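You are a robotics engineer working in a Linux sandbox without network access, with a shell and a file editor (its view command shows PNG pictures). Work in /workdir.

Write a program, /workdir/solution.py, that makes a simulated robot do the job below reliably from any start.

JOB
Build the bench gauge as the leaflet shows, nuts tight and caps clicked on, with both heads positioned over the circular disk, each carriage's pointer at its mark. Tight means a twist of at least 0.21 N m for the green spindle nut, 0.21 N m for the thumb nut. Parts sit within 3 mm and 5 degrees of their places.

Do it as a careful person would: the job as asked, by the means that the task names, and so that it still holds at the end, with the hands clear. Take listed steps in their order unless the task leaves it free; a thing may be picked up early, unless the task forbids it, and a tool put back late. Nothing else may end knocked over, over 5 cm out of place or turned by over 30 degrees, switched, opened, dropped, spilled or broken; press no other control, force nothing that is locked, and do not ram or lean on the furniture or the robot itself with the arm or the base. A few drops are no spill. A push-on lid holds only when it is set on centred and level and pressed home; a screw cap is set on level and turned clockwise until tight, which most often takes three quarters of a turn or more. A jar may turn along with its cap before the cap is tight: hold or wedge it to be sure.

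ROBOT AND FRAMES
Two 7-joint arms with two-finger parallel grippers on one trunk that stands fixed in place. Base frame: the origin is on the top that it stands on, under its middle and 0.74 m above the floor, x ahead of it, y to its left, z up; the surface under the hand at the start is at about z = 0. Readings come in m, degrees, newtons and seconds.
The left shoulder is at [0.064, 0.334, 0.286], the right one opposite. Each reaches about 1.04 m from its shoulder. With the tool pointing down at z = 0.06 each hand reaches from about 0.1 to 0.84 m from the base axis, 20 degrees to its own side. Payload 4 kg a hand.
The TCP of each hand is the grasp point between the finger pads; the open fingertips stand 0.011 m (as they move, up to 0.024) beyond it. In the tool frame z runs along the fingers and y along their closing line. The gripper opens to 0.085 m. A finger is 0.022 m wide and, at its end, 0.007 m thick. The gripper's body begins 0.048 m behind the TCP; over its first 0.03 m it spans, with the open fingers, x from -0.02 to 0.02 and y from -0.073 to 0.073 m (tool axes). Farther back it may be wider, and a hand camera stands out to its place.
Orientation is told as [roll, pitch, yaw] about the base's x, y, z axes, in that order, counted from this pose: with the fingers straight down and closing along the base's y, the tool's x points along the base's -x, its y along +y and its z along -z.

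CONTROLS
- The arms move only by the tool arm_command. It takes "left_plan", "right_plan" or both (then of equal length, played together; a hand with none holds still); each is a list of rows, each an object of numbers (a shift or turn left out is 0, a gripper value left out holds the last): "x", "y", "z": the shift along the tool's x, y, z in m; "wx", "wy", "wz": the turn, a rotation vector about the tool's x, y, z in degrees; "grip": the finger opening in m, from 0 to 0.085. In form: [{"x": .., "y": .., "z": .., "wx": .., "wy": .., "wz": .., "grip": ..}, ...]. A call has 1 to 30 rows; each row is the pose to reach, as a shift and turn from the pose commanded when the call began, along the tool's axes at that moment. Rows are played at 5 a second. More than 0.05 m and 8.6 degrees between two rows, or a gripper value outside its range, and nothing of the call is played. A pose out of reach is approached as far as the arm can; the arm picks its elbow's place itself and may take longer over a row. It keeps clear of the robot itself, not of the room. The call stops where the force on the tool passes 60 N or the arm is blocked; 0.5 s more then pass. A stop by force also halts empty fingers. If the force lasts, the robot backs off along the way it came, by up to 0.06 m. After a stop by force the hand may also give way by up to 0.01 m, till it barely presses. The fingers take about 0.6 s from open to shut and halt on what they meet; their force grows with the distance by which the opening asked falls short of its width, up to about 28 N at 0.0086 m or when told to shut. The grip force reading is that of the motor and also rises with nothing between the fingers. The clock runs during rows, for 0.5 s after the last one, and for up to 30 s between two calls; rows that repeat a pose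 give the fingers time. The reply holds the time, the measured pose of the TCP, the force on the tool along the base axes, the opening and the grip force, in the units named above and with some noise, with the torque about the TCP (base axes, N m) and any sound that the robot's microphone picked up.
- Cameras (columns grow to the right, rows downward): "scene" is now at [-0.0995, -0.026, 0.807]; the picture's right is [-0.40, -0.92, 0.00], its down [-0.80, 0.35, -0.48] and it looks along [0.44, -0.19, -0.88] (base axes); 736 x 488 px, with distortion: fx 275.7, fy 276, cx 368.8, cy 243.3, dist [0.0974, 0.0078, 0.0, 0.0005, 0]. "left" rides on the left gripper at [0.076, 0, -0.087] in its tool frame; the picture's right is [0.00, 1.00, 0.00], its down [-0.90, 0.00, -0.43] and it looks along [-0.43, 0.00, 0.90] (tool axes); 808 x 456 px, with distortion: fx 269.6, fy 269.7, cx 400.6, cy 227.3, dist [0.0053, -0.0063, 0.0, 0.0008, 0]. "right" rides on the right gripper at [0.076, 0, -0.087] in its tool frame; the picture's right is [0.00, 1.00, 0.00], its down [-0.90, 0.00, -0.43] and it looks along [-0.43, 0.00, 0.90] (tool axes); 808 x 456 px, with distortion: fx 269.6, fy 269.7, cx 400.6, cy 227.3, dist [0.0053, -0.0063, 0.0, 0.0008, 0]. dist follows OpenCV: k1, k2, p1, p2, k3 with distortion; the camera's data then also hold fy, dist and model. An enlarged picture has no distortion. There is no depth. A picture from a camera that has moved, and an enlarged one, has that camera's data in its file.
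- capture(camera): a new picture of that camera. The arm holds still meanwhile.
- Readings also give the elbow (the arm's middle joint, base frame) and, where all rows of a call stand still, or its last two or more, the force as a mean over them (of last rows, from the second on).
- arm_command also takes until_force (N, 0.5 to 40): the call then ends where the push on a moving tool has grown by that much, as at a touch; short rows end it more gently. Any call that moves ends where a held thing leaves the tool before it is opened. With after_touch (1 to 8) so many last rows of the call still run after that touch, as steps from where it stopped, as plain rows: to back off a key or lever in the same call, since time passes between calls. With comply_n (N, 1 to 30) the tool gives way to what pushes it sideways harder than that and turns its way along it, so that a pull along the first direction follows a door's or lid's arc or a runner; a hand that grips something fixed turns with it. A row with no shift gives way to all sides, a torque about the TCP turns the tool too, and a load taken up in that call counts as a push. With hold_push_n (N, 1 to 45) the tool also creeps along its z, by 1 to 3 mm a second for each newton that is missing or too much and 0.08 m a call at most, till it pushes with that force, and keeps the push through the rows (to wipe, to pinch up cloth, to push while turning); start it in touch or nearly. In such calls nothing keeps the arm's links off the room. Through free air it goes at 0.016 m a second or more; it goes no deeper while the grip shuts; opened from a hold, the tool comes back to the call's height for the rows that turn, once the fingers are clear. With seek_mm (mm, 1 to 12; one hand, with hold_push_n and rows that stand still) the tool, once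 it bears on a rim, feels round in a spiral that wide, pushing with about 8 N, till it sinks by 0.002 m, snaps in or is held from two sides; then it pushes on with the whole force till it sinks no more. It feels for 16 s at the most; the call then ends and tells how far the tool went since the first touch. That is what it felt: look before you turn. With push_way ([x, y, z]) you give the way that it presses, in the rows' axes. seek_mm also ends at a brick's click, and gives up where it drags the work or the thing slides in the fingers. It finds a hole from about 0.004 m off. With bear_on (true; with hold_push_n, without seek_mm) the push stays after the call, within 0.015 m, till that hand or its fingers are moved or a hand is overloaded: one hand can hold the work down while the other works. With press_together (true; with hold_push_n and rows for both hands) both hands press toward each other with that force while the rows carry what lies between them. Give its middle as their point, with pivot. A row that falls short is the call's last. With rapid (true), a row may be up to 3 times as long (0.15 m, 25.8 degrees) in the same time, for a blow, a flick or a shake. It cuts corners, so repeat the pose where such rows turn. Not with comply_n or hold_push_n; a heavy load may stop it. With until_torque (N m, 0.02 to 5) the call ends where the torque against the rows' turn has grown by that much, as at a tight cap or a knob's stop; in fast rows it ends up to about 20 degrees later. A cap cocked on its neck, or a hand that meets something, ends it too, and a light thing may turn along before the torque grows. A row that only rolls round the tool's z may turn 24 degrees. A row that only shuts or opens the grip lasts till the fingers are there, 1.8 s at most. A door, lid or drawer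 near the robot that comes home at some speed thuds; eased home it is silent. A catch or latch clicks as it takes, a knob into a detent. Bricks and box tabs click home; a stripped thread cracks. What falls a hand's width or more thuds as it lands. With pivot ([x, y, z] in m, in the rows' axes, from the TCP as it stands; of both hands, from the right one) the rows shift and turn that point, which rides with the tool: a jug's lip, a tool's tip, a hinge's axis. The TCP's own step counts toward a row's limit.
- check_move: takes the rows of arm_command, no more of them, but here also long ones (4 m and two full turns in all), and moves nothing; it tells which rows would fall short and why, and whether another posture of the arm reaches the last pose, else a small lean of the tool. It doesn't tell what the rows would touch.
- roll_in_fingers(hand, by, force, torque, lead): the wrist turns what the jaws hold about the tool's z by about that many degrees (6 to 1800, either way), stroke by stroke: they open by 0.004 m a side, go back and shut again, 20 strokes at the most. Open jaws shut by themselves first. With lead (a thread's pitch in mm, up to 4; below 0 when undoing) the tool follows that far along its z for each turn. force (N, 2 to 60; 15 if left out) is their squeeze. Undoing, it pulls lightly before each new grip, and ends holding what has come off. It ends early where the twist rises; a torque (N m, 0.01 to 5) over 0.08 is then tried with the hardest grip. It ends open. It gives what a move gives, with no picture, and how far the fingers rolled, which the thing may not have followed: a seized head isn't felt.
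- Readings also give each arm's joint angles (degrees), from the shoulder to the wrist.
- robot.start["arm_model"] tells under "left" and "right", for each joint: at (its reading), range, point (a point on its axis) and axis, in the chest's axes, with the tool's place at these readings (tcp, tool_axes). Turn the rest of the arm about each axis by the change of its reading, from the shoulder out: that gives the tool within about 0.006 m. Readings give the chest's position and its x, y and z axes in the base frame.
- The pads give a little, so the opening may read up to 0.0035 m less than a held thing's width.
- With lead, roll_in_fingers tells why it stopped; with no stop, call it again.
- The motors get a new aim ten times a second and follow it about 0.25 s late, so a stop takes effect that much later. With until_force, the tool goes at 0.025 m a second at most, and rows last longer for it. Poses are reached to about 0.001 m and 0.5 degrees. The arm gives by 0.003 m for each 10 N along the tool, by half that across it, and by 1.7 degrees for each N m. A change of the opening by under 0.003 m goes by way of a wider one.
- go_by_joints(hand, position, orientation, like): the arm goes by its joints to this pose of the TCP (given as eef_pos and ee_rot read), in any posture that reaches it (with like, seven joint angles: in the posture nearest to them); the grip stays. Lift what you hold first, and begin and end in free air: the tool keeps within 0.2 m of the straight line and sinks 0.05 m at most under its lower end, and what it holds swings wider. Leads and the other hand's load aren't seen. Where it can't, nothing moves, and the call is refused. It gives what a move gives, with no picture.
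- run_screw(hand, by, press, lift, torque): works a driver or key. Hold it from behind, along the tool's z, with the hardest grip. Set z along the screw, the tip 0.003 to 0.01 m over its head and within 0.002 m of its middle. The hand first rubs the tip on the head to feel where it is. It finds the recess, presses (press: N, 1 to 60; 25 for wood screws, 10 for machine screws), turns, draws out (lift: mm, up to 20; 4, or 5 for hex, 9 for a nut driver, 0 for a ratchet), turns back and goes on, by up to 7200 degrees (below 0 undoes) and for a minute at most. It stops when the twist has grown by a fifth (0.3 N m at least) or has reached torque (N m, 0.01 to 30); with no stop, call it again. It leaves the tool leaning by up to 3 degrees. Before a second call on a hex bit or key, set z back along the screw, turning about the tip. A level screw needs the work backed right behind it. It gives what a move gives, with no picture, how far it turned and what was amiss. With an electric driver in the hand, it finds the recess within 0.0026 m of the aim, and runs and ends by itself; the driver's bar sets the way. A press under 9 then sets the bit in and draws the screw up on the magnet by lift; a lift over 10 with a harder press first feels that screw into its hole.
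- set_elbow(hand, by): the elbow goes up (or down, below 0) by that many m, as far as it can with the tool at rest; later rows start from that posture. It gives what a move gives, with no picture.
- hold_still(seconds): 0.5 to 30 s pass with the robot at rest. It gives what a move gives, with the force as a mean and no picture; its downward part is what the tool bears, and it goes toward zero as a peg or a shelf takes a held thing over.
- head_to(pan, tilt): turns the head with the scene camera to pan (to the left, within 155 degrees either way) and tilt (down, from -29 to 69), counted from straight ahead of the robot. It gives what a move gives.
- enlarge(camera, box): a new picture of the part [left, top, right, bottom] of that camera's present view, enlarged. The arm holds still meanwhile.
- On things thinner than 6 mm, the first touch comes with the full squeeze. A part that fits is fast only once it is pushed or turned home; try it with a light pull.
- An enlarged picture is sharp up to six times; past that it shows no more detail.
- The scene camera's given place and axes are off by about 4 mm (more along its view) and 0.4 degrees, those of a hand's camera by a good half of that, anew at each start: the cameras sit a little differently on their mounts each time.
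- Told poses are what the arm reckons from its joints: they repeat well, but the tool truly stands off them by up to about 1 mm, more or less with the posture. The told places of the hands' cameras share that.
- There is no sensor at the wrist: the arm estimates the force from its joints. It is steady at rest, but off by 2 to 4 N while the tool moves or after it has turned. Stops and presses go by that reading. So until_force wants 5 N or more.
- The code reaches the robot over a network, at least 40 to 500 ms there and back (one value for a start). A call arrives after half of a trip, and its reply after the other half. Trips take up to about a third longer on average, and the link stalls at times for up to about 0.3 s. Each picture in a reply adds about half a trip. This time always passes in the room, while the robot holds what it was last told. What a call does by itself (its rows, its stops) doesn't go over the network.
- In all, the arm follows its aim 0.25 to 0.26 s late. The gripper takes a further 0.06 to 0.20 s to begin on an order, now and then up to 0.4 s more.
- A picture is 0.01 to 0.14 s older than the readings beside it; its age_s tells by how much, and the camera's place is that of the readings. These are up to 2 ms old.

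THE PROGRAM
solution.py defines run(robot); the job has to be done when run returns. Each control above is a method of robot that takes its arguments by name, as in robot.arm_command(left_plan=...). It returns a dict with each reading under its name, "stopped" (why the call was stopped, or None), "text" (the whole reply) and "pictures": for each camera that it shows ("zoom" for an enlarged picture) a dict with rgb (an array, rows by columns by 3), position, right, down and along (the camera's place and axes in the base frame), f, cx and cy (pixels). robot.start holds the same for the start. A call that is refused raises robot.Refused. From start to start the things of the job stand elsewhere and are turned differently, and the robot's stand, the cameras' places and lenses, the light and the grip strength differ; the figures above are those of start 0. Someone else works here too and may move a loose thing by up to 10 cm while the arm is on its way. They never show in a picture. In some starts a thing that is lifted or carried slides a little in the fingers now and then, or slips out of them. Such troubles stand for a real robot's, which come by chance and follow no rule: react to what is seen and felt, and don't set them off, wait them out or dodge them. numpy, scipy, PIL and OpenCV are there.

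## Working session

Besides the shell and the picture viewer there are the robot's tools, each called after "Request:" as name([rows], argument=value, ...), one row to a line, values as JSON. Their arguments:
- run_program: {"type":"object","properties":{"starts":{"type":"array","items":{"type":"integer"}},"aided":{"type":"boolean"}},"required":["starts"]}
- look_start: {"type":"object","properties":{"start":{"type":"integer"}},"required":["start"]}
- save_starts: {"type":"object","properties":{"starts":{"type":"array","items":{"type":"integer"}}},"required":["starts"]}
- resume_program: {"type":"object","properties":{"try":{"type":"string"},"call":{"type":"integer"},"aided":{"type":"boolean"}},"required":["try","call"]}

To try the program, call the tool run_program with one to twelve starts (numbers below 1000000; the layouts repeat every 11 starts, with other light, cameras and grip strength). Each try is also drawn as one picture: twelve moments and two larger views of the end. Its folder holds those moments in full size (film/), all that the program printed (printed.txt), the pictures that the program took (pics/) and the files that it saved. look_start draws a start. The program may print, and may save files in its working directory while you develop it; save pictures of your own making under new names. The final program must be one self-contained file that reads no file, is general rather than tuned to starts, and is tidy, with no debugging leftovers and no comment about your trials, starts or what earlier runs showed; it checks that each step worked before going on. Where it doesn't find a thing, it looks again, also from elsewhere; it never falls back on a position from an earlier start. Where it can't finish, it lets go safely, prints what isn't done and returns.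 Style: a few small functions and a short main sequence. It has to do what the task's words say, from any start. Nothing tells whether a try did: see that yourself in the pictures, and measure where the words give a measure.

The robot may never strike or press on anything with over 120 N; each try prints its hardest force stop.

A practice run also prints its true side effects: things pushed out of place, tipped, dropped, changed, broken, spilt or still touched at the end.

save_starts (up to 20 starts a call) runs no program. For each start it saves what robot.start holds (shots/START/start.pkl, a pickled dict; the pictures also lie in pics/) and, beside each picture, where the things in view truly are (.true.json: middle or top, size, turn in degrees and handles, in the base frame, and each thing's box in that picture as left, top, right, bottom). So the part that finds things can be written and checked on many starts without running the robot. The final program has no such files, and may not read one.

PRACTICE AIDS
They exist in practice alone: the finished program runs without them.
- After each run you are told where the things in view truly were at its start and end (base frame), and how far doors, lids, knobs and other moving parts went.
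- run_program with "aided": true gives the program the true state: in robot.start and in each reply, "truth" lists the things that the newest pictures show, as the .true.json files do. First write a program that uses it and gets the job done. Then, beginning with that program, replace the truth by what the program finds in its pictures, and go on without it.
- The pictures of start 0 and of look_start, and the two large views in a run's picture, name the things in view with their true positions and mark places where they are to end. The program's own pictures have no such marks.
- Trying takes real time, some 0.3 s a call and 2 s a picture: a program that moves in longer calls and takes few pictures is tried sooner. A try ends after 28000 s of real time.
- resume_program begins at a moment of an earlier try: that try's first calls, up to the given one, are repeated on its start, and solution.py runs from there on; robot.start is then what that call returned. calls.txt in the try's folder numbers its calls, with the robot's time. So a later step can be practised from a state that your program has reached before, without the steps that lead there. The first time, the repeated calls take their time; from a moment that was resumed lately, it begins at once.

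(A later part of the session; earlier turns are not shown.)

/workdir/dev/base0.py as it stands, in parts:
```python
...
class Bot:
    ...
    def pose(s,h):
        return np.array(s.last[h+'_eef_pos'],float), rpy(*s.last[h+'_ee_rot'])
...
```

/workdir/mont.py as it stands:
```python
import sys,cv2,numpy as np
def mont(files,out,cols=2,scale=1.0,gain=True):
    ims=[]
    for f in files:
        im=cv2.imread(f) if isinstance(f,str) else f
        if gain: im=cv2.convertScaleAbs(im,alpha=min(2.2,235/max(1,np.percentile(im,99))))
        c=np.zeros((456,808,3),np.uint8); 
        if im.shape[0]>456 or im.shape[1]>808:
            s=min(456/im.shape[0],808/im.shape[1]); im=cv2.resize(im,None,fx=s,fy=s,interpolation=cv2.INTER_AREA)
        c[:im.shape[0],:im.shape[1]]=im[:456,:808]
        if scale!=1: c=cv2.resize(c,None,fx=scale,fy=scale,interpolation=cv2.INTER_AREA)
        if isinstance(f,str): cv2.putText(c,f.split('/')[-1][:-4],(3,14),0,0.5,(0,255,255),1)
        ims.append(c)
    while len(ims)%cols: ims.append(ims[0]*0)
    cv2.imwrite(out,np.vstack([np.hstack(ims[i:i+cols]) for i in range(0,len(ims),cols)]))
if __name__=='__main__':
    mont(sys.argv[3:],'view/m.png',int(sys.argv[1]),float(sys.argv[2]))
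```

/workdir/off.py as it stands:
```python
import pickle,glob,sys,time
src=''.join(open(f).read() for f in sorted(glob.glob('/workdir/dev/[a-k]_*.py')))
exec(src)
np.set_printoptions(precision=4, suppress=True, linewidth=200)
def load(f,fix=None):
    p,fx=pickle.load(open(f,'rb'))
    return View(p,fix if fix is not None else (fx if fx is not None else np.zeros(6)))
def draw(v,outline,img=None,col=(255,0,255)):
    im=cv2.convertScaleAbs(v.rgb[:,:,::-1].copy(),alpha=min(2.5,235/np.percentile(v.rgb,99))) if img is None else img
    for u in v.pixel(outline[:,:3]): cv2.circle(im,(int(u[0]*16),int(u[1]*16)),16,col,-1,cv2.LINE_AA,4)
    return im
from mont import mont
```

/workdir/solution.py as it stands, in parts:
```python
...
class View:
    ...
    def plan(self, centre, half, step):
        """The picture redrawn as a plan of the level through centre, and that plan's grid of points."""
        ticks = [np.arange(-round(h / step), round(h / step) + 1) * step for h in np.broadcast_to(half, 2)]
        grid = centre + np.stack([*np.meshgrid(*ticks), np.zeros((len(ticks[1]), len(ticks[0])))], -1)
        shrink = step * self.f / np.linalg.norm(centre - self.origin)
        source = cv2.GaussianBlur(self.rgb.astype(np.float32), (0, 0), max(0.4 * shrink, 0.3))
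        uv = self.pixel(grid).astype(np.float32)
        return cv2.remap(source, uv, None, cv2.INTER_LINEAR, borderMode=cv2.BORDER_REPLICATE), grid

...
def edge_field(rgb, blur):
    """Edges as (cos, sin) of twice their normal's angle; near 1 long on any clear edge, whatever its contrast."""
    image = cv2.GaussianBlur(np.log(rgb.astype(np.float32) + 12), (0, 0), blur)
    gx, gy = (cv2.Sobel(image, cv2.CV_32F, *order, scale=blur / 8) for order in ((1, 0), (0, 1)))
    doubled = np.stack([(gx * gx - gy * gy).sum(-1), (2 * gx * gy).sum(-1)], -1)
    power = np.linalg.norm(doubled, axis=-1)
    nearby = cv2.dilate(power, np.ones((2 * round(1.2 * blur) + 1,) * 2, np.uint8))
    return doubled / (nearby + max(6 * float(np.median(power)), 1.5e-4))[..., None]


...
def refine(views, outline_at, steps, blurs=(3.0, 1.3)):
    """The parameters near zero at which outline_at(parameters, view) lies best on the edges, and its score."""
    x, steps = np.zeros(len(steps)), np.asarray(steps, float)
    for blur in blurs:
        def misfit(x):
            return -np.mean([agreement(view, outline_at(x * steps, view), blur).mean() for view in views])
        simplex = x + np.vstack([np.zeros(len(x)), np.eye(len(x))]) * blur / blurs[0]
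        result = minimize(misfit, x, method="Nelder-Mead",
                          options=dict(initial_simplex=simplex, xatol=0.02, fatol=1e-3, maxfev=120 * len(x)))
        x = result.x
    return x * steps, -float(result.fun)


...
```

View /workdir/start0/pics/000_scene.png

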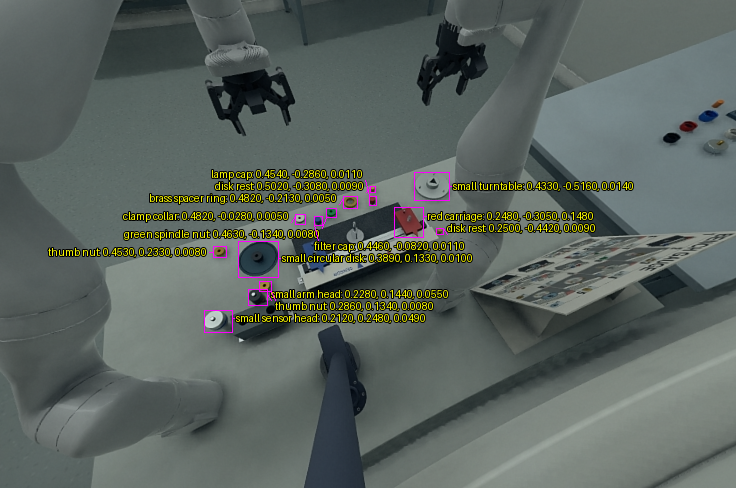

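```bash
cd /workdir; ls runs/011_start0/*.pkl runs/012_start0/*.pkl runs/007_start1/*.pkl runs/007_start9/*.pkl| xargs -n1 basename | tr '\n' ' '; cat > t.py <<'E'
exec(open('off.py').read())
fs=sorted(glob.glob('runs/011_start0/*.pkl'))
ims=[load(f).rgb[:,:,::-1].copy() for f in fs if 'held' not in f][:12]
mont(ims,'view/m.png',3,0.62)
E
python t.py
```

```text
arm0.pkl arm1.pkl arm2.pkl sensor0.pkl sensor1.pkl sensor2.pkl arm0.pkl arm1.pkl arm2.pkl sensor0.pkl sensor1.pkl sensor2.pkl 01_r ring.pkl 02_held.pkl 03_ntable.pkl 04_held.pkl 05_k rest.pkl 06_held.pkl 07_k rest.pkl 08_held.pkl 09_k rest.pkl 10_held.pkl 11_r disk.pkl 12_held.pkl 13_collar.pkl 14_held.pkl 15_le nut.pkl 16_held.pkl nut.pkl rests.pkl 01_racket.pkl 02_held.pkl 03_mb nut.pkl 04_held.pkl 05_m head.pkl 06_held.pkl 07_mp cap.pkl 08_held.pkl br.pkl cap.pkl car0.pkl car1.pkl car2.pkl car3.pkl car4.pkl head.pkl 
```

View /workdir/view/m.png

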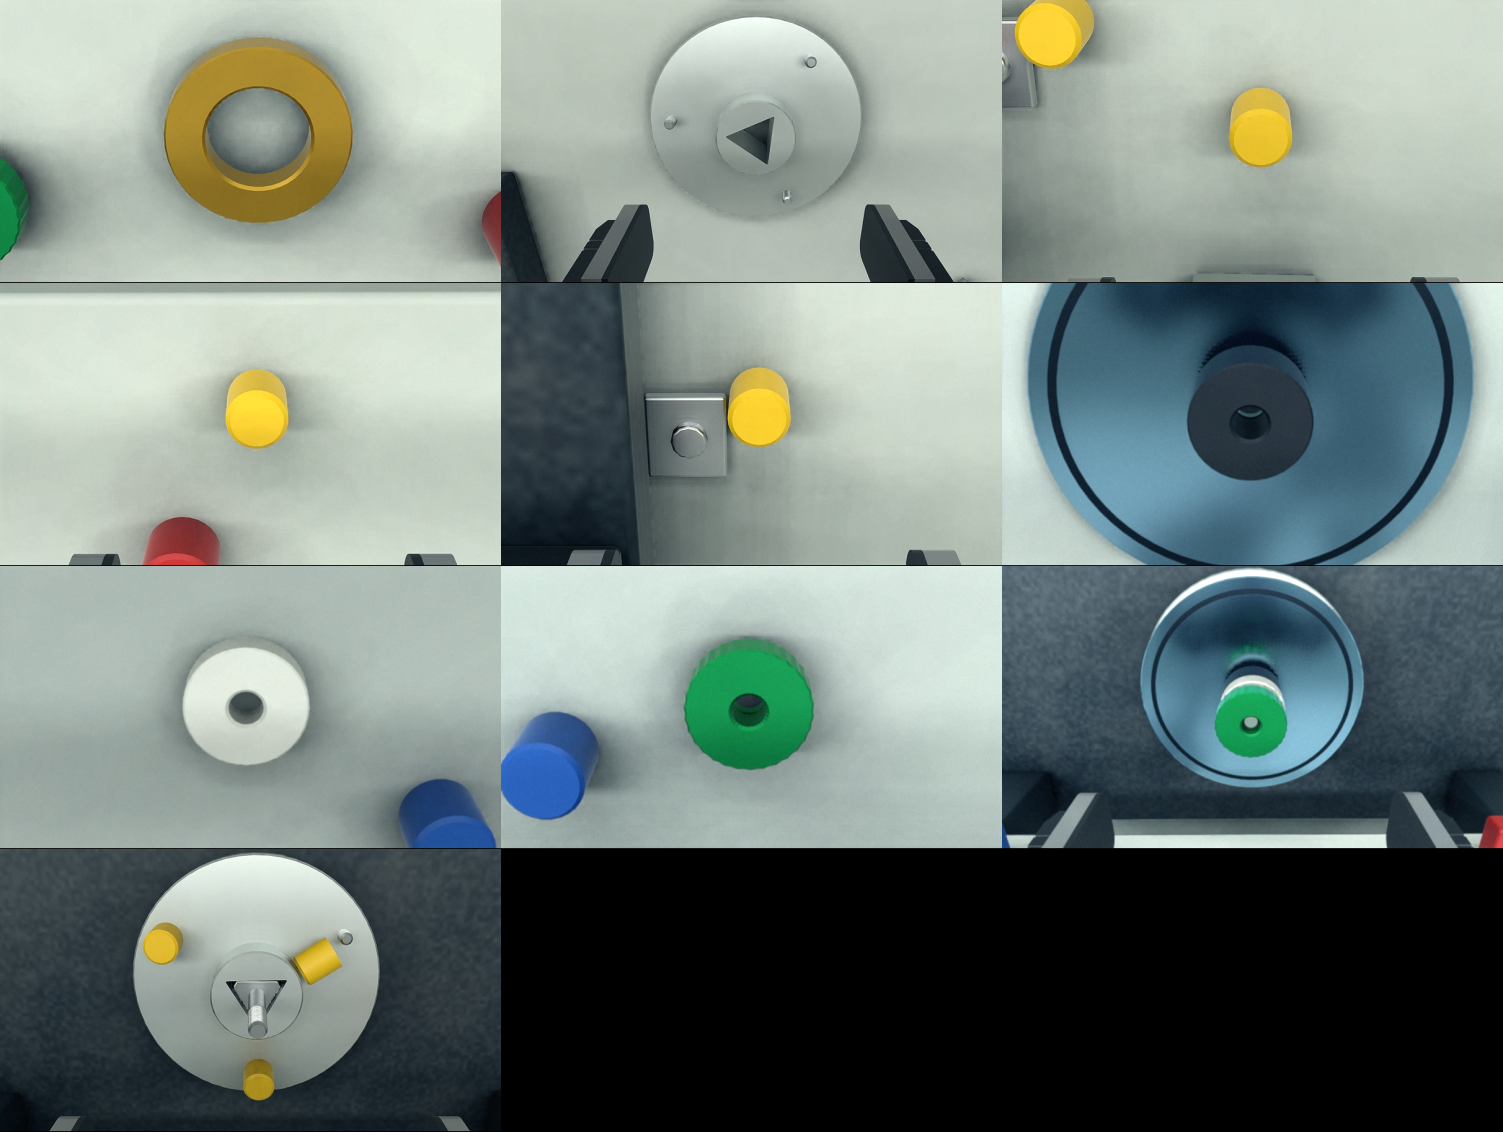

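```bash
cd /workdir; cat > t.py <<'E'
exec(open('off.py').read())
ims=[cv2.imread(f'shots/{s}/pics/000_right.png') for s in (1,2,3,4,5,6,7,8,9,10,11,12,13,14,15,16)]
mont(ims,'view/m.png',4,0.46,gain=False)
E
python t.py
```

```text
(no output)
```

View /workdir/view/m.png

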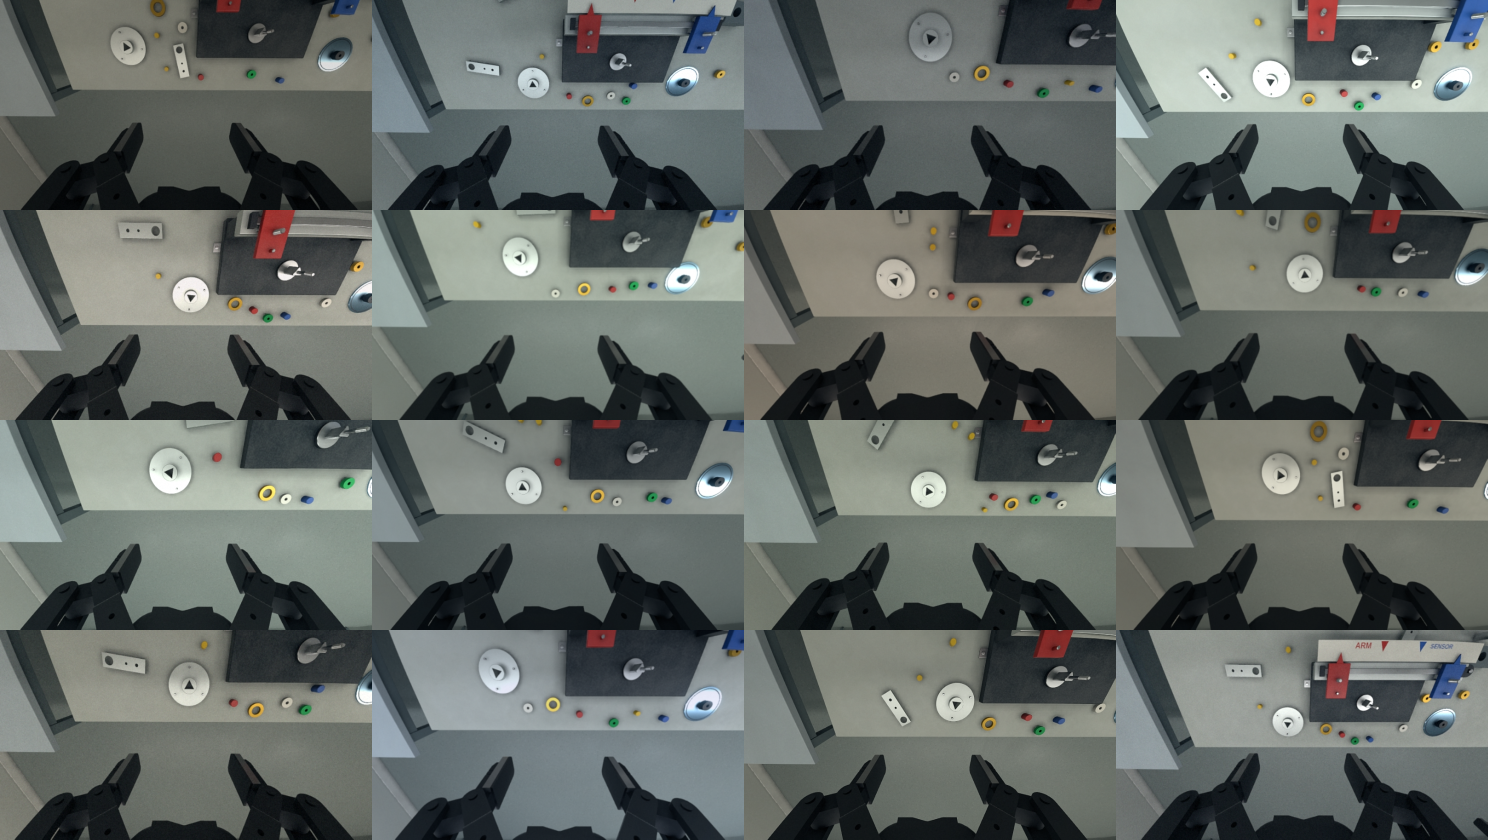

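```bash
cd /workdir; cat > t.py <<'E'
exec(open('off.py').read())
def raw(f):
    p=pickle.load(open(f,'rb'))
    return p[0] if isinstance(p,tuple) else p
fs=['runs/007_start0/sensor1.pkl','runs/007_start0/arm1.pkl','runs/007_start1/sensor0.pkl','runs/007_start1/sensor1.pkl','runs/007_start9/arm1.pkl','runs/007_start3/sensor0.pkl','runs/012_start0/06_held.pkl','runs/012_start0/car2.pkl','runs/012_start0/01_racket.pkl','runs/012_start0/02_held.pkl','runs/012_start0/br.pkl','runs/012_start0/head.pkl']
ims=[raw(f)['rgb'][:,:,::-1].copy() for f in fs]
mont(ims,'view/m.png',3,0.66)
E
python t.py
```

```text
(no output)
```

View /workdir/view/m.png

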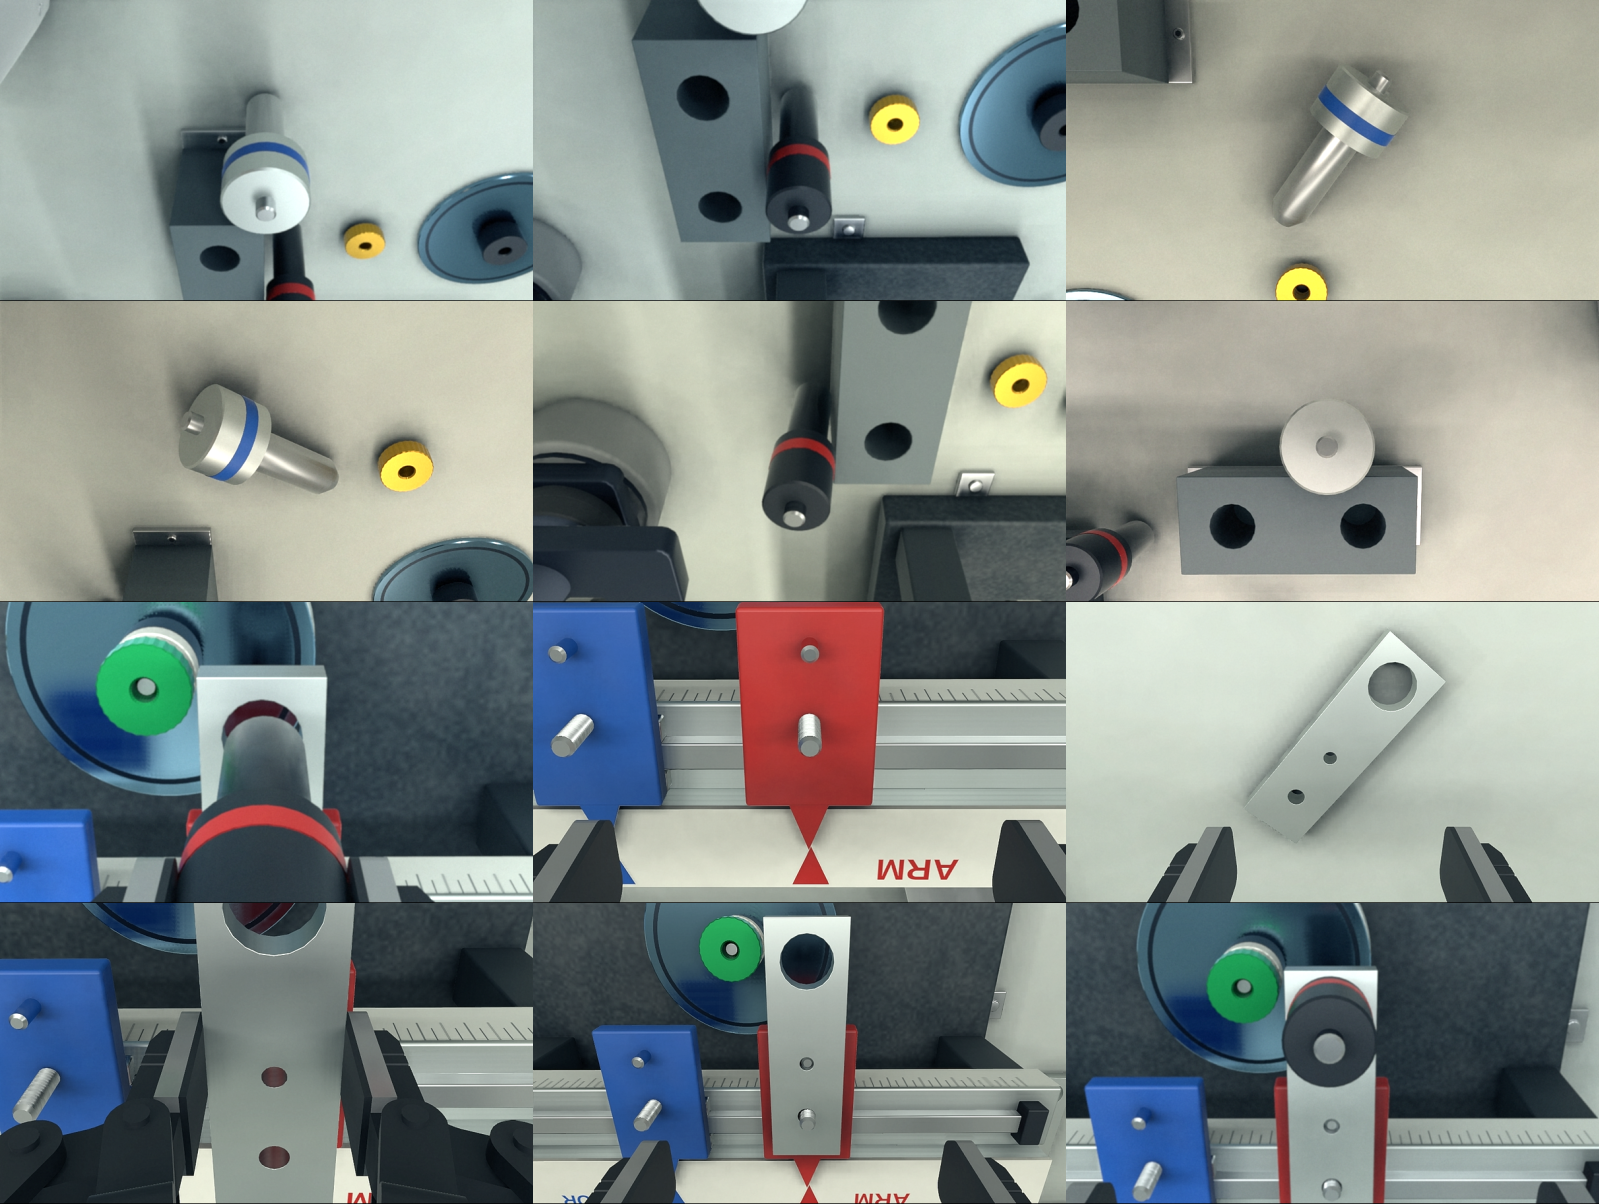

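```bash
cd /workdir; python - <<'E'
import pickle,numpy as np
s=pickle.load(open('shots/0/start.pkl','rb'))
print(s.keys())
m=s['arm_model']['right']; print(m['range']); print(np.array(m['point'])); print(np.array(m['axis']))
for k in range(11):
    s=pickle.load(open(f'shots/{k}/start.pkl','rb')); print(k,s['left_eef_pos'],s['right_eef_pos'],s['chest position'],s['arm_model']['right']['point'][1],s['head pan, tilt'])
E
cat solution.py | tail -30
```

```text
dict_keys(['stopped', 'text', 't', 'left_eef_pos', 'left_ee_rot', 'left_wrist_force', 'left_ft_torque', 'left_grip_width', 'left_grip_force', 'left_joint angles', 'left_elbow', 'right_eef_pos', 'right_ee_rot', 'right_wrist_force', 'right_ft_torque', 'right_grip_width', 'right_grip_force', 'right_joint angles', 'right_elbow', 'chest position', 'chest axes', 'head pan, tilt', 'pictures', 'arm_model'])
[[-175.0, 175.0], [-126.0, 126.0], [-175.0, 175.0], [2.0, 145.0], [-175.0, 175.0], [-117.0, 117.0], [-175.0, 175.0]]
[[ 0.06   -0.33   -0.1283]
 [ 0.0624 -0.3348  0.    ]
 [ 0.1131 -0.3165  0.2035]
 [ 0.1644 -0.2874  0.4055]
 [ 0.3407 -0.3982  0.3945]
 [ 0.4286 -0.457   0.3896]
 [ 0.4288 -0.457   0.2222]]
[[ 0.000e+00  0.000e+00  1.000e+00]
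 [-4.480e-01  8.941e-01  0.000e+00]
 [-2.274e-01 -1.140e-01 -9.671e-01]
 [ 5.348e-01  8.153e-01 -2.218e-01]
 [-8.295e-01  5.566e-01  4.620e-02]
 [ 5.572e-01  8.304e-01 -5.000e-04]
 [-5.000e-04  1.000e-03  1.000e+00]]
0 [0.459, -0.0301, 0.3917] [0.429, -0.4573, 0.3658] [0.0, -0.0001, 0.286] [0.0624, -0.3348, 0.0] [-23.3, 61.2]
1 [0.4536, -0.0759, 0.3259] [0.4353, -0.4519, 0.4092] [0.0, -0.0001, 0.2859] [0.0623, -0.3349, 0.0] [-23.5, 62.8]
2 [0.455, -0.0653, 0.399] [0.3503, -0.482, 0.4] [-0.0, 0.0, 0.2858] [0.0587, -0.3352, 0.0] [-23.3, 63.0]
3 [0.37, -0.0661, 0.3996] [0.4268, -0.6194, 0.324] [-0.0001, -0.0, 0.2858] [0.0579, -0.3349, 0.0] [-29.4, 63.5]
4 [0.4596, -0.0239, 0.3625] [0.3752, -0.3928, 0.3285] [-0.0001, 0.0, 0.2858] [0.0652, -0.3287, 0.0] [-23.9, 62.9]
5 [0.5421, -0.0404, 0.3153] [0.361, -0.5152, 0.3311] [0.0001, -0.0, 0.2859] [0.0596, -0.3354, 0.0] [-23.5, 63.6]
6 [0.5429, -0.0192, 0.3054] [0.4402, -0.4533, 0.3962] [0.0, -0.0001, 0.286] [0.0624, -0.3348, 0.0] [-23.7, 63.0]
7 [0.5434, -0.009, 0.2849] [0.3986, -0.4923, 0.328] [0.0001, 0.0001, 0.2859] [0.061, -0.3353, 0.0] [-19.0, 64.2]
8 [0.5383, -0.0759, 0.3057] [0.4098, -0.518, 0.3615] [0.0001, 0.0, 0.2859] [0.0601, -0.3354, 0.0] [-25.9, 64.7]
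9 [0.4532, -0.0777, 0.346] [0.4671, -0.5723, 0.315] [-0.0001, -0.0002, 0.2858] [0.0594, -0.3353, 0.0] [-18.7, 61.8]
10 [0.4533, -0.0794, 0.3561] [0.4325, -0.4536, 0.364] [0.0, 0.0001, 0.2857] [0.0625, -0.3348, 0.0] [-19.5, 61.9]

import pickle, time
def save(name, v):
    pickle.dump((v.picture, getattr(v,'fixused',None)), open(name + '.pkl', 'wb'))
def brief(arm, tag=''):
    r = arm.reply; s = arm.side
    extra = [l for l in r['text'].split('\n') if not l.startswith(('t:', 'left_', 'right_', 'chest', 'head pan')) and 'joints allow' not in l]
    print(tag, 't', r['t'], np.round(arm.position*1000,1), r[s+'_ee_rot'], 'F', r[s+'_wrist_force'], 'Tz', r[s+'_ft_torque'][2], 'w', r[s+'_grip_width'], r[s+'_grip_force'], r['stopped'] or '', extra or '', flush=True)
np.set_printoptions(precision=4, suppress=True, linewidth=200)
def J(A,tag): print(tag,A.reply['t'],A.position,A.reading('joint angles'),A.reading('elbow')[2],A.reply['stopped'] or '',[l[:150] for l in A.reply['text'].split('\n') if 'reach' in l])
def gbj(A,p,R):
    q=A.chain.posture(p,R); print('like',q)
    try: A.call('go_by_joints',hand=A.side,position=list(map(float,p)),orientation=list(map(float,Rotation.from_matrix(R@DOWN).as_euler('xyz',degrees=True))),like=list(map(float,q)))
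    except Exception as e: print('refused',e)
    A.reaim(); J(A,'gbj')
def run(robot):
    L,R=Arm(robot,'left'),Arm(robot,'right')
    gbj(L,vec(0.35,0.3,0.33),tool(180))
    gbj(R,vec(0.45,-0.5,0.3),tool(160))
    for tag,p,Rr in [('down',(.45,-.5,.06),tool(160)),('up',(.45,-.5,.25),tool(160)),('S',(.324,-.17,.25),tool(180)),('y90',(.324,-.17,.25),tool(90)),('y180',(.324,-.17,.25),tool(180)),('y270',(.324,-.17,.25),tool(270)),('y350',(.324,-.17,.25),tool(350)),('y270',(.324,-.17,.25),tool(270)),('y180',(.324,-.17,.25),tool(180)),('far',(.3,-.65,.25),tool(130))]:
        R.follow([(vec(*p),Rr)]); J(R,tag)
    for p,Rr in [((.138,-.40,.03),tool(90,35)),((.138,-.40,.03),tool(90,45)),((.14,-.439,.03),tool(179,25)),((.14,-.439,.03),tool(179,35))]:
        h=vec(*p)-0.1*Rr[:,2]; gbj(R,at_height(h,0.3),Rr)
        print(R.call('check_move',right_plan=[R.row(h,Rr),R.row(vec(*p),Rr)])['text'])
    gbj(R,vec(0.35,-0.6,0.33),tool(130))
    gbj(L,vec(0.324,-0.17,0.3),tool(180))
    for tag,p,Rr in [('y90',(.324,-.17,.25),tool(90)),('y0',(.324,-.17,.25),tool(0)),('y90',(.324,-.17,.25),tool(90)),('y180',(.324,-.17,.25),tool(180)),('y260',(.324,-.17,.25),tool(260)),('y180',(.324,-.17,.25),tool(180))]:
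        L.follow([(vec(*p),Rr)]); J(L,tag)
    for w in (-150,150):
        L.play([{'wz':w*i/7} for i in range(1,8)][::1]); L.reaim(); J(L,'roll')
```

```bash
cd /workdir; mkdir -p old; mv dev/phys.py dev/phys2.py dev/base0.py old/; cp dev/[a-c]_*.py old/
cat > dev/a_head.py <<'E'
"""Builds the bench gauge of the leaflet with two arms and their hand cameras."""
from dataclasses import dataclass, field
from functools import lru_cache
from itertools import product

import cv2
import numpy as np
from scipy.ndimage import map_coordinates
from scipy.optimize import least_squares, minimize
from scipy.spatial.transform import Rotation

MM = 0.001
X, Y, UP = np.eye(3)
DOWN = np.diag([-1.0, 1.0, -1.0])       # tool axes with the fingers straight down
OPEN = 0.085


class Mishap(Exception):
    """Something went wrong that another try may put right."""


class Failed(Exception):
    """A step that could not be done."""


# ---------------------------------------------------------------- geometry

def vec(*values):
    return np.array(values, float)


def length(v):
    return float(np.linalg.norm(v))


def unit(v):
    return v / length(v)


def turn(axis, degrees):
    return Rotation.from_rotvec(np.radians(degrees) * np.asarray(axis, float)).as_matrix()


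def swing_between(a, b):
    """The rotation vector, in degrees and in a's axes, that takes axes a to axes b."""
    return Rotation.from_matrix(a.T @ b).as_rotvec(degrees=True)


def angle_between(a, b):
    return float(np.degrees(np.arccos(np.clip(unit(a) @ unit(b), -1, 1))))


def heading(degrees):
    return vec(np.cos(np.radians(degrees)), np.sin(np.radians(degrees)), 0)


def bearing(v):
    return float(np.degrees(np.arctan2(v[1], v[0])))


def wrap(angle, period=360.0):
    return (angle + period / 2) % period - period / 2


def apart(a, b):
    """Distance in plan view."""
    return float(np.hypot(a[0] - b[0], a[1] - b[1]))


def at_height(p, z):
    return vec(p[0], p[1], z)


@dataclass(eq=False)
class Pose:
    at: np.ndarray
    axes: np.ndarray = field(default_factory=lambda: np.eye(3))

    def __matmul__(self, other):
        return Pose(self.of(other.at), self.axes @ other.axes)

    def __add__(self, shift):
        return Pose(self.at + shift, self.axes)

    def of(self, points):
        return points @ self.axes.T + self.at

    def inverse(self):
        return Pose(-self.at @ self.axes, self.axes.T)

    def spun(self, degrees):
        return Pose(self.at, self.axes @ turn(UP, degrees))

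    def backed(self, distance):
        return self + -distance * self.axes[:, 2]

    @property
    def tilt(self):
        return angle_between(self.axes[:, 2], UP)


def between(poses, step, swing):
    """Poses that lead from the first through the others, at most step and swing apart."""
    dense = []
    for a, b in zip(poses, poses[1:]):
        spin = swing_between(a.axes, b.axes)
        n = max(1, int(np.ceil(max(length(b.at - a.at) / step, length(spin) / swing))))
        dense += [Pose(a.at + (b.at - a.at) * k / n, a.axes @ turn(spin, k / n)) for k in range(1, n + 1)]
    return dense


@dataclass(eq=False)
class Solid:
    """A box, or a drum round its z axis."""
    pose: Pose
    half: np.ndarray
    round: bool = False

    def skin(self, spacing):
        """Points all over its surface."""
        ticks = [np.linspace(-1, 1, int(np.ceil(2 * h / spacing)) + 1) for h in self.half]
        points = np.array(list(product(*ticks)))
        points = points[np.abs(points).max(1) > 0.999]
        if self.round:
            flat = points[:, :2]
            flat *= (np.abs(flat).max(1) / np.maximum(np.linalg.norm(flat, axis=1), 1e-9))[:, None]
        return self.pose.of(points * self.half)


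def block(x0, x1, y0, y1, z0, z1):
    """A box between bounds given in mm."""
    low, high = vec(x0, y0, z0) * MM, vec(x1, y1, z1) * MM
    return Solid(Pose((low + high) / 2), np.abs(high - low) / 2)


def drum(radius, z0, z1, x=0.0, y=0.0):
    """An upright cylinder, given in mm."""
    return Solid(Pose(vec(x, y, (z0 + z1) / 2) * MM), vec(radius, radius, (z1 - z0) / 2) * MM, True)


def placed(solids, pose):
    return [Solid(pose @ s.pose, s.half, s.round) for s in solids]


class Room:
    """A set of solids to measure distances to."""

    def __init__(self, solids):
        self.solids = list(solids)
        self.centres = np.array([s.pose.at for s in self.solids])[:, None]
        self.axes = np.array([s.pose.axes for s in self.solids])
        self.halves = np.array([s.half for s in self.solids])[:, None]
        self.round = np.array([s.round for s in self.solids])

    def __add__(self, solids):
        return Room(self.solids + solids)

    def distance(self, points):
        local = np.abs((points.reshape(-1, 3) - self.centres) @ self.axes)
        local[self.round, :, 0] = np.hypot(local[self.round, :, 0], local[self.round, :, 1])
        local[self.round, :, 1] = 0
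        over = local - self.halves
        signed = np.sqrt((np.maximum(over, 0) ** 2).sum(-1)) + np.minimum(over.max(-1), 0)
        return signed.min(0).reshape(points.shape[:-1])

    def reach(self, starts, ends):
        """For each line from a start to its end, the share of it that runs free before it enters a solid."""
        origin = (starts - self.centres) @ self.axes
        way = (ends - starts) @ self.axes + 1e-12
        half = self.halves - 0.2 * MM
        near, far = (-np.sign(way) * half - origin) / way, (np.sign(way) * half - origin) / way
        o, w, radius = origin[self.round, :, :2], way[self.round, :, :2], half[self.round, :, 0]
        closest = -(o * w).sum(-1) / (w * w).sum(-1)
        chord = (radius ** 2 - ((o + closest[..., None] * w) ** 2).sum(-1)) / (w * w).sum(-1)
        chord = np.where(chord > 0, np.sqrt(np.abs(chord)), -1)
        near[self.round, :, :2], far[self.round, :, :2] = (closest - chord)[..., None], (closest + chord)[..., None]
        enter, leave = near.max(-1), far.min(-1)
        return np.where((enter < leave) & (leave > 0), np.clip(enter, 0, 1), 1).min(0)

    def hides(self, points, eye):
        return self.reach(points + 0.002 * (eye - points), np.broadcast_to(eye, points.shape)) < 1
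E
cat > dev/b_view.py <<'E'


# ---------------------------------------------------------------- pictures

HUES = {"red": (357, 16, 0.45), "yellow": (43, 15, 0.45), "green": (145, 25, 0.5), "blue": (218, 14, 0.52)}


class View:
    """An enlarged picture with its camera, corrected by the mount error and arm bias that were calibrated."""

    def __init__(self, picture, fix=np.zeros(6), bias=np.zeros(3), hand=()):
        self.picture, self.rgb, self.hand = picture, picture["rgb"], list(hand)
        axes = np.array([picture["right"], picture["down"], picture["along"]], float).T
        self.origin = np.array(picture["position"], float) + axes @ fix[:3] - bias
        self.axes = axes @ Rotation.from_rotvec(fix[3:]).as_matrix()
        self.f, self.middle = picture["f"], vec(picture["cx"], picture["cy"])
        self.cache = {}

    def pixel(self, points):
        local = (points - self.origin) @ self.axes
        return local[..., :2] / np.maximum(local[..., 2:], 1e-3) * self.f + self.middle

    def on_level(self, pixels, z):
        rays = np.insert((pixels - self.middle) / self.f, 2, 1, axis=-1) @ self.axes.T
        return self.origin + rays * (z - self.origin[2]) / np.minimum(rays[..., 2:], -1e-3)

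    def shows(self, points, margin=2):
        uv = self.pixel(points)
        return np.all((uv >= margin) & (uv < np.array(self.rgb.shape[1::-1]) - margin), axis=-1)

    def grain(self, point):
        """The size of a pixel at a point."""
        return length(point - self.origin) / self.f

    def sample(self, image, points):
        return map_coordinates(image, self.pixel(points).T[::-1], output=float, order=1)

    def mask(self, colour):
        """Where the picture has a colour; "plain" is none of the strong ones, and not black."""
        if colour not in self.cache:
            soft = cv2.GaussianBlur(self.rgb.astype(np.float32), (0, 0), 0.8)
            hue, saturation, value = cv2.split(cv2.cvtColor(soft, cv2.COLOR_RGB2HSV))
            if colour == "plain":
                mask = (saturation < 0.35) & (value > 0.55 * np.percentile(value, 80))
            elif colour == "dark":
                mask = value < 0.75 * np.percentile(value, 90)
            else:
                middle, spread, least = HUES[colour]
                mask = (np.abs(wrap(hue - middle)) < spread) & (saturation > least) & (value > 22)
            self.cache[colour] = mask.astype(np.uint8)
        return self.cache[colour]

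    def blobs(self, colour):
        """The middle pixel and the area of each patch of a colour, the largest first."""
        _, _, stats, middles = cv2.connectedComponentsWithStats(self.mask(colour))
        return sorted(zip(middles[1:], stats[1:, cv2.CC_STAT_AREA]), key=lambda blob: -blob[1])

    def plan(self, centre, half, step):
        """The picture redrawn as a plan of the level through centre, and that plan's grid of points."""
        ticks = np.arange(-round(half / step), round(half / step) + 1) * step
        grid = centre + np.stack([*np.meshgrid(ticks, ticks), np.zeros((len(ticks),) * 2)], -1)
        source = cv2.GaussianBlur(self.rgb, (0, 0), max(0.4 * step / self.grain(centre), 0.3))
        uv = self.pixel(grid).astype(np.float32)
        return cv2.remap(source, uv, None, cv2.INTER_LINEAR, borderMode=cv2.BORDER_REPLICATE), grid

    def edges(self, blur):
        if blur not in self.cache:
            self.cache[blur] = cv2.split(edge_field(self.rgb, blur))
        return self.cache[blur]


def edge_field(rgb, blur):
    """Edges as (cos, sin) of twice their normal's angle; near 1 long on any clear edge, whatever its contrast."""
    image = cv2.GaussianBlur(np.log(rgb.astype(np.float32) + 12), (0, 0), blur)
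    gx, gy = (cv2.Sobel(image, cv2.CV_32F, *order, scale=blur / 8) for order in ((1, 0), (0, 1)))
    doubled = np.stack([(gx * gx - gy * gy).sum(-1), (2 * gx * gy).sum(-1)], -1)
    power = np.linalg.norm(doubled, axis=-1)
    nearby = cv2.dilate(power, np.ones((2 * round(1.2 * blur) + 1,) * 2, np.uint8))
    return doubled / (nearby + np.clip(6 * float(np.median(power)), 1.5e-4, 1e-3))[..., None]


def circle(radius, z, x=0.0, y=0.0):
    """An outline, given in mm: rows of a point and the direction of the edge there."""
    a = np.linspace(0, 2 * np.pi, int(np.clip(4 * radius, 20, 72)), endpoint=False)
    return np.c_[(x + radius * np.cos(a)) * MM, (y + radius * np.sin(a)) * MM, 0 * a + z * MM,
                 -np.sin(a), np.cos(a), 0 * a]


def line(a, b):
    a, b = np.asarray(a, float), np.asarray(b, float)
    count = int(np.clip(length(b - a) / 1.6, 2, 24))
    return np.c_[np.linspace(a, b, count + 2)[1:-1] * MM, np.tile(unit(b - a), (count, 1))]


def polygon(corners, z):
    return np.vstack([line((*a, z), (*b, z)) for a, b in zip(corners, [*corners[1:], corners[0]])])


def moved(outline, pose):
    return np.c_[pose.of(outline[:, :3]), outline[:, 3:] @ pose.axes.T]


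def agreement(view, outline, blur):
    """How well the picture has edges along an outline that run its way (-1 to 1)."""
    along = view.pixel(outline[:, :3] + 1e-4 * outline[:, 3:]) - view.pixel(outline[:, :3])
    twice = 2 * np.arctan2(along[:, 1], along[:, 0])
    cos, sin = (view.sample(image, outline[:, :3]) for image in view.edges(blur))
    return float(np.mean(-cos * np.cos(twice) - sin * np.sin(twice)))


def search(view, outlines, centre, half, count=1):
    """Slide outlines over the level through centre: the best matches, as (index of the outline, shift)."""
    flats = [[view.on_level(view.pixel(o[:, :3] + k * o[:, 3:]), centre[2]) - centre for k in (0, 1e-4)]
             for o in outlines]
    extent = max(np.abs(points).max() for points, _ in flats)
    step = max(view.grain(centre), extent / 70, half / 250)
    size = int(extent / step) + 2
    image, grid = view.plan(centre, half + size * step, step)
    edges = edge_field(image, 1.0) * view.shows(grid)[..., None].astype(np.float32)
    scores = []
    for points, ahead in flats:
        twice = 2 * np.arctan2(*(ahead - points).T[1::-1])
        template = np.zeros((2 * size + 1, 2 * size + 1, 2), np.float32)
        np.add.at(template, tuple(np.round(points / step).astype(int).T[1::-1] + size),
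                  -np.c_[np.cos(twice), np.sin(twice)] / len(points))
        scores.append(cv2.matchTemplate(edges, template, cv2.TM_CCORR))
    best, which, found = np.max(scores, 0), np.argmax(scores, 0), []
    for _ in range(count):
        row, col = np.unravel_index(best.argmax(), best.shape)
        found.append((which[row, col], grid[row + size, col + size] - centre))
        cv2.circle(best, (int(col), int(row)), max(size // 2, 3), -1.0, -1)
    return found


def refine(views, outlines, pose, moves, pivot, blurs=(2.6, 1.2)):
    """Shift and turn a pose by the given moves (rows of m and degrees) till its outlines lie best on the edges."""
    def changed(x):
        shift, spin = np.split(x @ moves, 2)
        return Pose(pivot + shift, turn(spin, 1)) @ (pose + -pivot)

    def misfit(x, blur):
        now = changed(x)
        return -np.mean([agreement(view, moved(outline, now), blur) for view, outline in zip(views, outlines)])

    x = np.zeros(len(moves))
    for blur in blurs:
        simplex = x + np.vstack([0 * x, np.eye(len(x))]) * blur / 2
        result = minimize(misfit, x, (blur,), method="Nelder-Mead",
                          options=dict(initial_simplex=simplex, xatol=0.04, fatol=2e-3, maxfev=100 * len(x)))
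        x = result.x
    return changed(x), -float(result.fun)
E
cat > dev/c_parts.py <<'E'


# ---------------------------------------------------------------- the things of the job

@dataclass(eq=False)
class Kind:
    """What a thing looks like and how it is held, in its own frame: z along its axis, the origin at its foot."""
    name: str
    solids: list
    marks: list                     # edges that the solids do not have
    colour: str
    paint: np.ndarray               # an outline whose points have that colour
    count: int = 1
    width: float = 0.0              # between the fingers
    tips: tuple = ()                # heights for the fingertips, the best first
    period: float = 0.0             # degrees after which it looks the same again; 0 if round
    spots: tuple = (0.0,)           # places along its x where it can be gripped
    rests_on: tuple = ()            # (tilt, height of the foot) for each way in which it can lie tipped over

    def __post_init__(self):
        self.skin = np.vstack([solid.skin(12 * MM) for solid in self.solids])
        self.height = self.skin[:, 2].max()
        self.radius = np.hypot(*self.skin.T[:2]).max()

    def outline(self, eye):
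        """Its edges, with those that a drum has only for an eye at that place in its frame."""
        rows = list(self.marks)
        for solid in self.solids:
            (x, y, z), (a, b, c) = solid.pose.at / MM, solid.half / MM
            if solid.round:
                rows += [circle(a, z - c, x, y), circle(a, z + c, x, y)]
                sight = eye / MM - (x, y, 0)
                if np.hypot(*sight[:2]) > 1.2 * a:
                    spread = np.degrees(np.arccos(a / np.hypot(*sight[:2])))
                    flanks = [a * heading(bearing(sight) + side * spread) + (x, y, z) for side in (-1, 1)]
                    rows += [line(p - c * UP, p + c * UP) for p in flanks]
            else:
                corners = [(x - a, y - b), (x + a, y - b), (x + a, y + b), (x - a, y + b)]
                rows += [polygon(corners, z - c), polygon(corners, z + c)]
        return np.vstack(rows)


def washer(name, radius, height, bore, colour, **more):
    return Kind(name, [drum(radius, 0, height)], [circle(bore, height)], colour,
                circle((radius + bore) / 2, height), width=2 * radius * MM, **more)


def plug(name, radius, height, colour, **more):
    return Kind(name, [drum(radius, 0, height)], [], colour,
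                np.vstack([circle(radius / 2, height), circle(radius, height / 2)]), width=2 * radius * MM,
                rests_on=((90, radius * MM), (180, height * MM)), **more)


def head(name, radius, shoulder, top, band, colour, **more):
    return Kind(name, [drum(7, 0, 6), drum(10.7, 6, shoulder), drum(radius, shoulder, top), drum(4.8, top, top + 10)],
                [circle(radius, z) for z in band], colour, circle(radius, np.mean(band)), width=2 * radius * MM, **more)


PIN_BEARINGS, PIN_RADIUS = (0, 120, 240), 48.5
PINS = [PIN_RADIUS * heading(a)[:2] for a in PIN_BEARINGS]

RING = washer("spacer ring", 24, 10, 14.3, "yellow", tips=(2,), rests_on=((90, 0.024),))
TURNTABLE = Kind("turntable", [drum(62, 0, 10), drum(21.7, 10, 28), *(drum(3, 10, 19, *p) for p in PINS)],
                 [polygon([16 * heading(a)[:2] for a in PIN_BEARINGS], 28)], "plain", circle(35, 10),
                 width=0.0435, tips=(13,), period=120)
REST = plug("disk rest", 8, 18, "yellow", count=3, tips=(5, 9))
DISK = Kind("disk", [drum(60, 0, 4), drum(16, 4, 20)], [circle(4.7, 20), circle(54.3, 4), circle(52.2, 4)],
            "dark", circle(11, 20), width=0.032, tips=(8,))
COLLAR = washer("clamp collar", 16, 10, 4.7, "plain", tips=(2,), rests_on=((90, 0.016),))
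GREEN_NUT = washer("green spindle nut", 16.3, 15, 4.7, "green", tips=(4,), rests_on=((90, 0.0163),))
BRACKET = Kind("head bracket", [block(-58.5, 58.5, -18, 18, 0, 12)],
               [circle(11.5, 12, 40.8), circle(3.5, 12, -6.1), circle(4.6, 12, -34.7)], "plain", circle(8, 12, 12),
               count=2, width=0.036, tips=(2,), period=360, spots=(-0.01, 0.015, -0.035, 0.04))
THUMB_NUT = washer("thumb nut", 14.8, 15, 4.7, "yellow", count=2, tips=(4,), rests_on=((90, 0.0148),))
SENSOR_HEAD = head("sensor head", 22, 66, 88, (70, 76), "blue", tips=(70, 76, 81), rests_on=((78, 0.009),))
ARM_HEAD = head("arm head", 16, 66, 100, (70, 76), "red", tips=(76, 84, 70), rests_on=((85, 0.010),))
FILTER_CAP = plug("filter cap", 11, 22, "blue", tips=(6, 10))
LAMP_CAP = plug("lamp cap", 11, 22, "red", tips=(6, 10))
LOOSE = (RING, TURNTABLE, REST, DISK, COLLAR, GREEN_NUT, BRACKET, THUMB_NUT, SENSOR_HEAD, ARM_HEAD, FILTER_CAP, LAMP_CAP)

RACK = Kind("rack", [block(-60, 60, -25, 25, 0, 78)], [circle(11.5, 78, -33), circle(11.5, 78, 33)],
            "dark", circle(10, 78), period=180)
E
cat > off.py <<'E'
import pickle,glob,sys,time,json
src=''.join(open(f).read() for f in sorted(glob.glob('/workdir/dev/[a-k]_*.py')))
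exec(src)
np.set_printoptions(precision=4, suppress=True, linewidth=200)
def load(f,fix=None):
    p=pickle.load(open(f,'rb'))
    if isinstance(p,dict): p=(p,None)
    if len(p)==2: return View(p[0],fix if fix is not None else (p[1] if p[1] is not None else np.zeros(6)))
    return View(p[0],p[1] if fix is None else fix,p[2],[Solid(Pose(a,b),h,r) for a,b,h,r in p[3]])
def draw(v,outline,img=None,col=(255,0,255)):
    im=cv2.convertScaleAbs(v.rgb[:,:,::-1].copy(),alpha=min(2.5,235/np.percentile(v.rgb,99))) if img is None else img
    for u in v.pixel(outline[:,:3]):
        if np.abs(u).max()<2000: cv2.circle(im,(int(u[0]*16),int(u[1]*16)),16,col,-1,cv2.LINE_AA,4)
    return im
from mont import mont
E
cat > t.py <<'E'
exec(open('off.py').read())
FL=vec(.84,-.19,-3.39,-.43,2.785,.73)*1e-3
def vis(kind,pose,v):
    o=moved(kind.outline(pose.inverse().of(v.origin)),pose)
    return o[~Room(placed(kind.solids,pose)).hides(o[:,:3],v.origin)]
ims=[]
for kind,n,c in((SENSOR_HEAD,'sensor',(0.212,0.248,0)),(ARM_HEAD,'arm',(0.228,0.144,0))):
    vs=[load(f'runs/007_start0/{n}{k}.pkl',FL) for k in range(3)]
    p=Pose(vec(*c))
    p,s=refine(vs,[moved(vis(kind,p,v),p.inverse()) for v in vs],p,np.eye(6)[:3]*MM,p.at)
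    print(p.at,s)
    for v in vs:
        im=draw(v,vis(kind,p,v)); u=v.pixel(p.at+0.06*UP).astype(int); x0=np.clip(u[0]-200,0,408); y0=np.clip(u[1]-150,0,156)
        ims.append(cv2.resize(im[y0:y0+300,x0:x0+400],None,fx=1.3,fy=1.3,interpolation=cv2.INTER_CUBIC))
cv2.imwrite('view/m.png',np.vstack([np.hstack(ims[:3]),np.hstack(ims[3:])]))
E
python t.py
```

```text
[0.2118 0.2481 0.001 ] 0.5490313692831233
[0.2276 0.1439 0.0006] 0.5656891599253031
```

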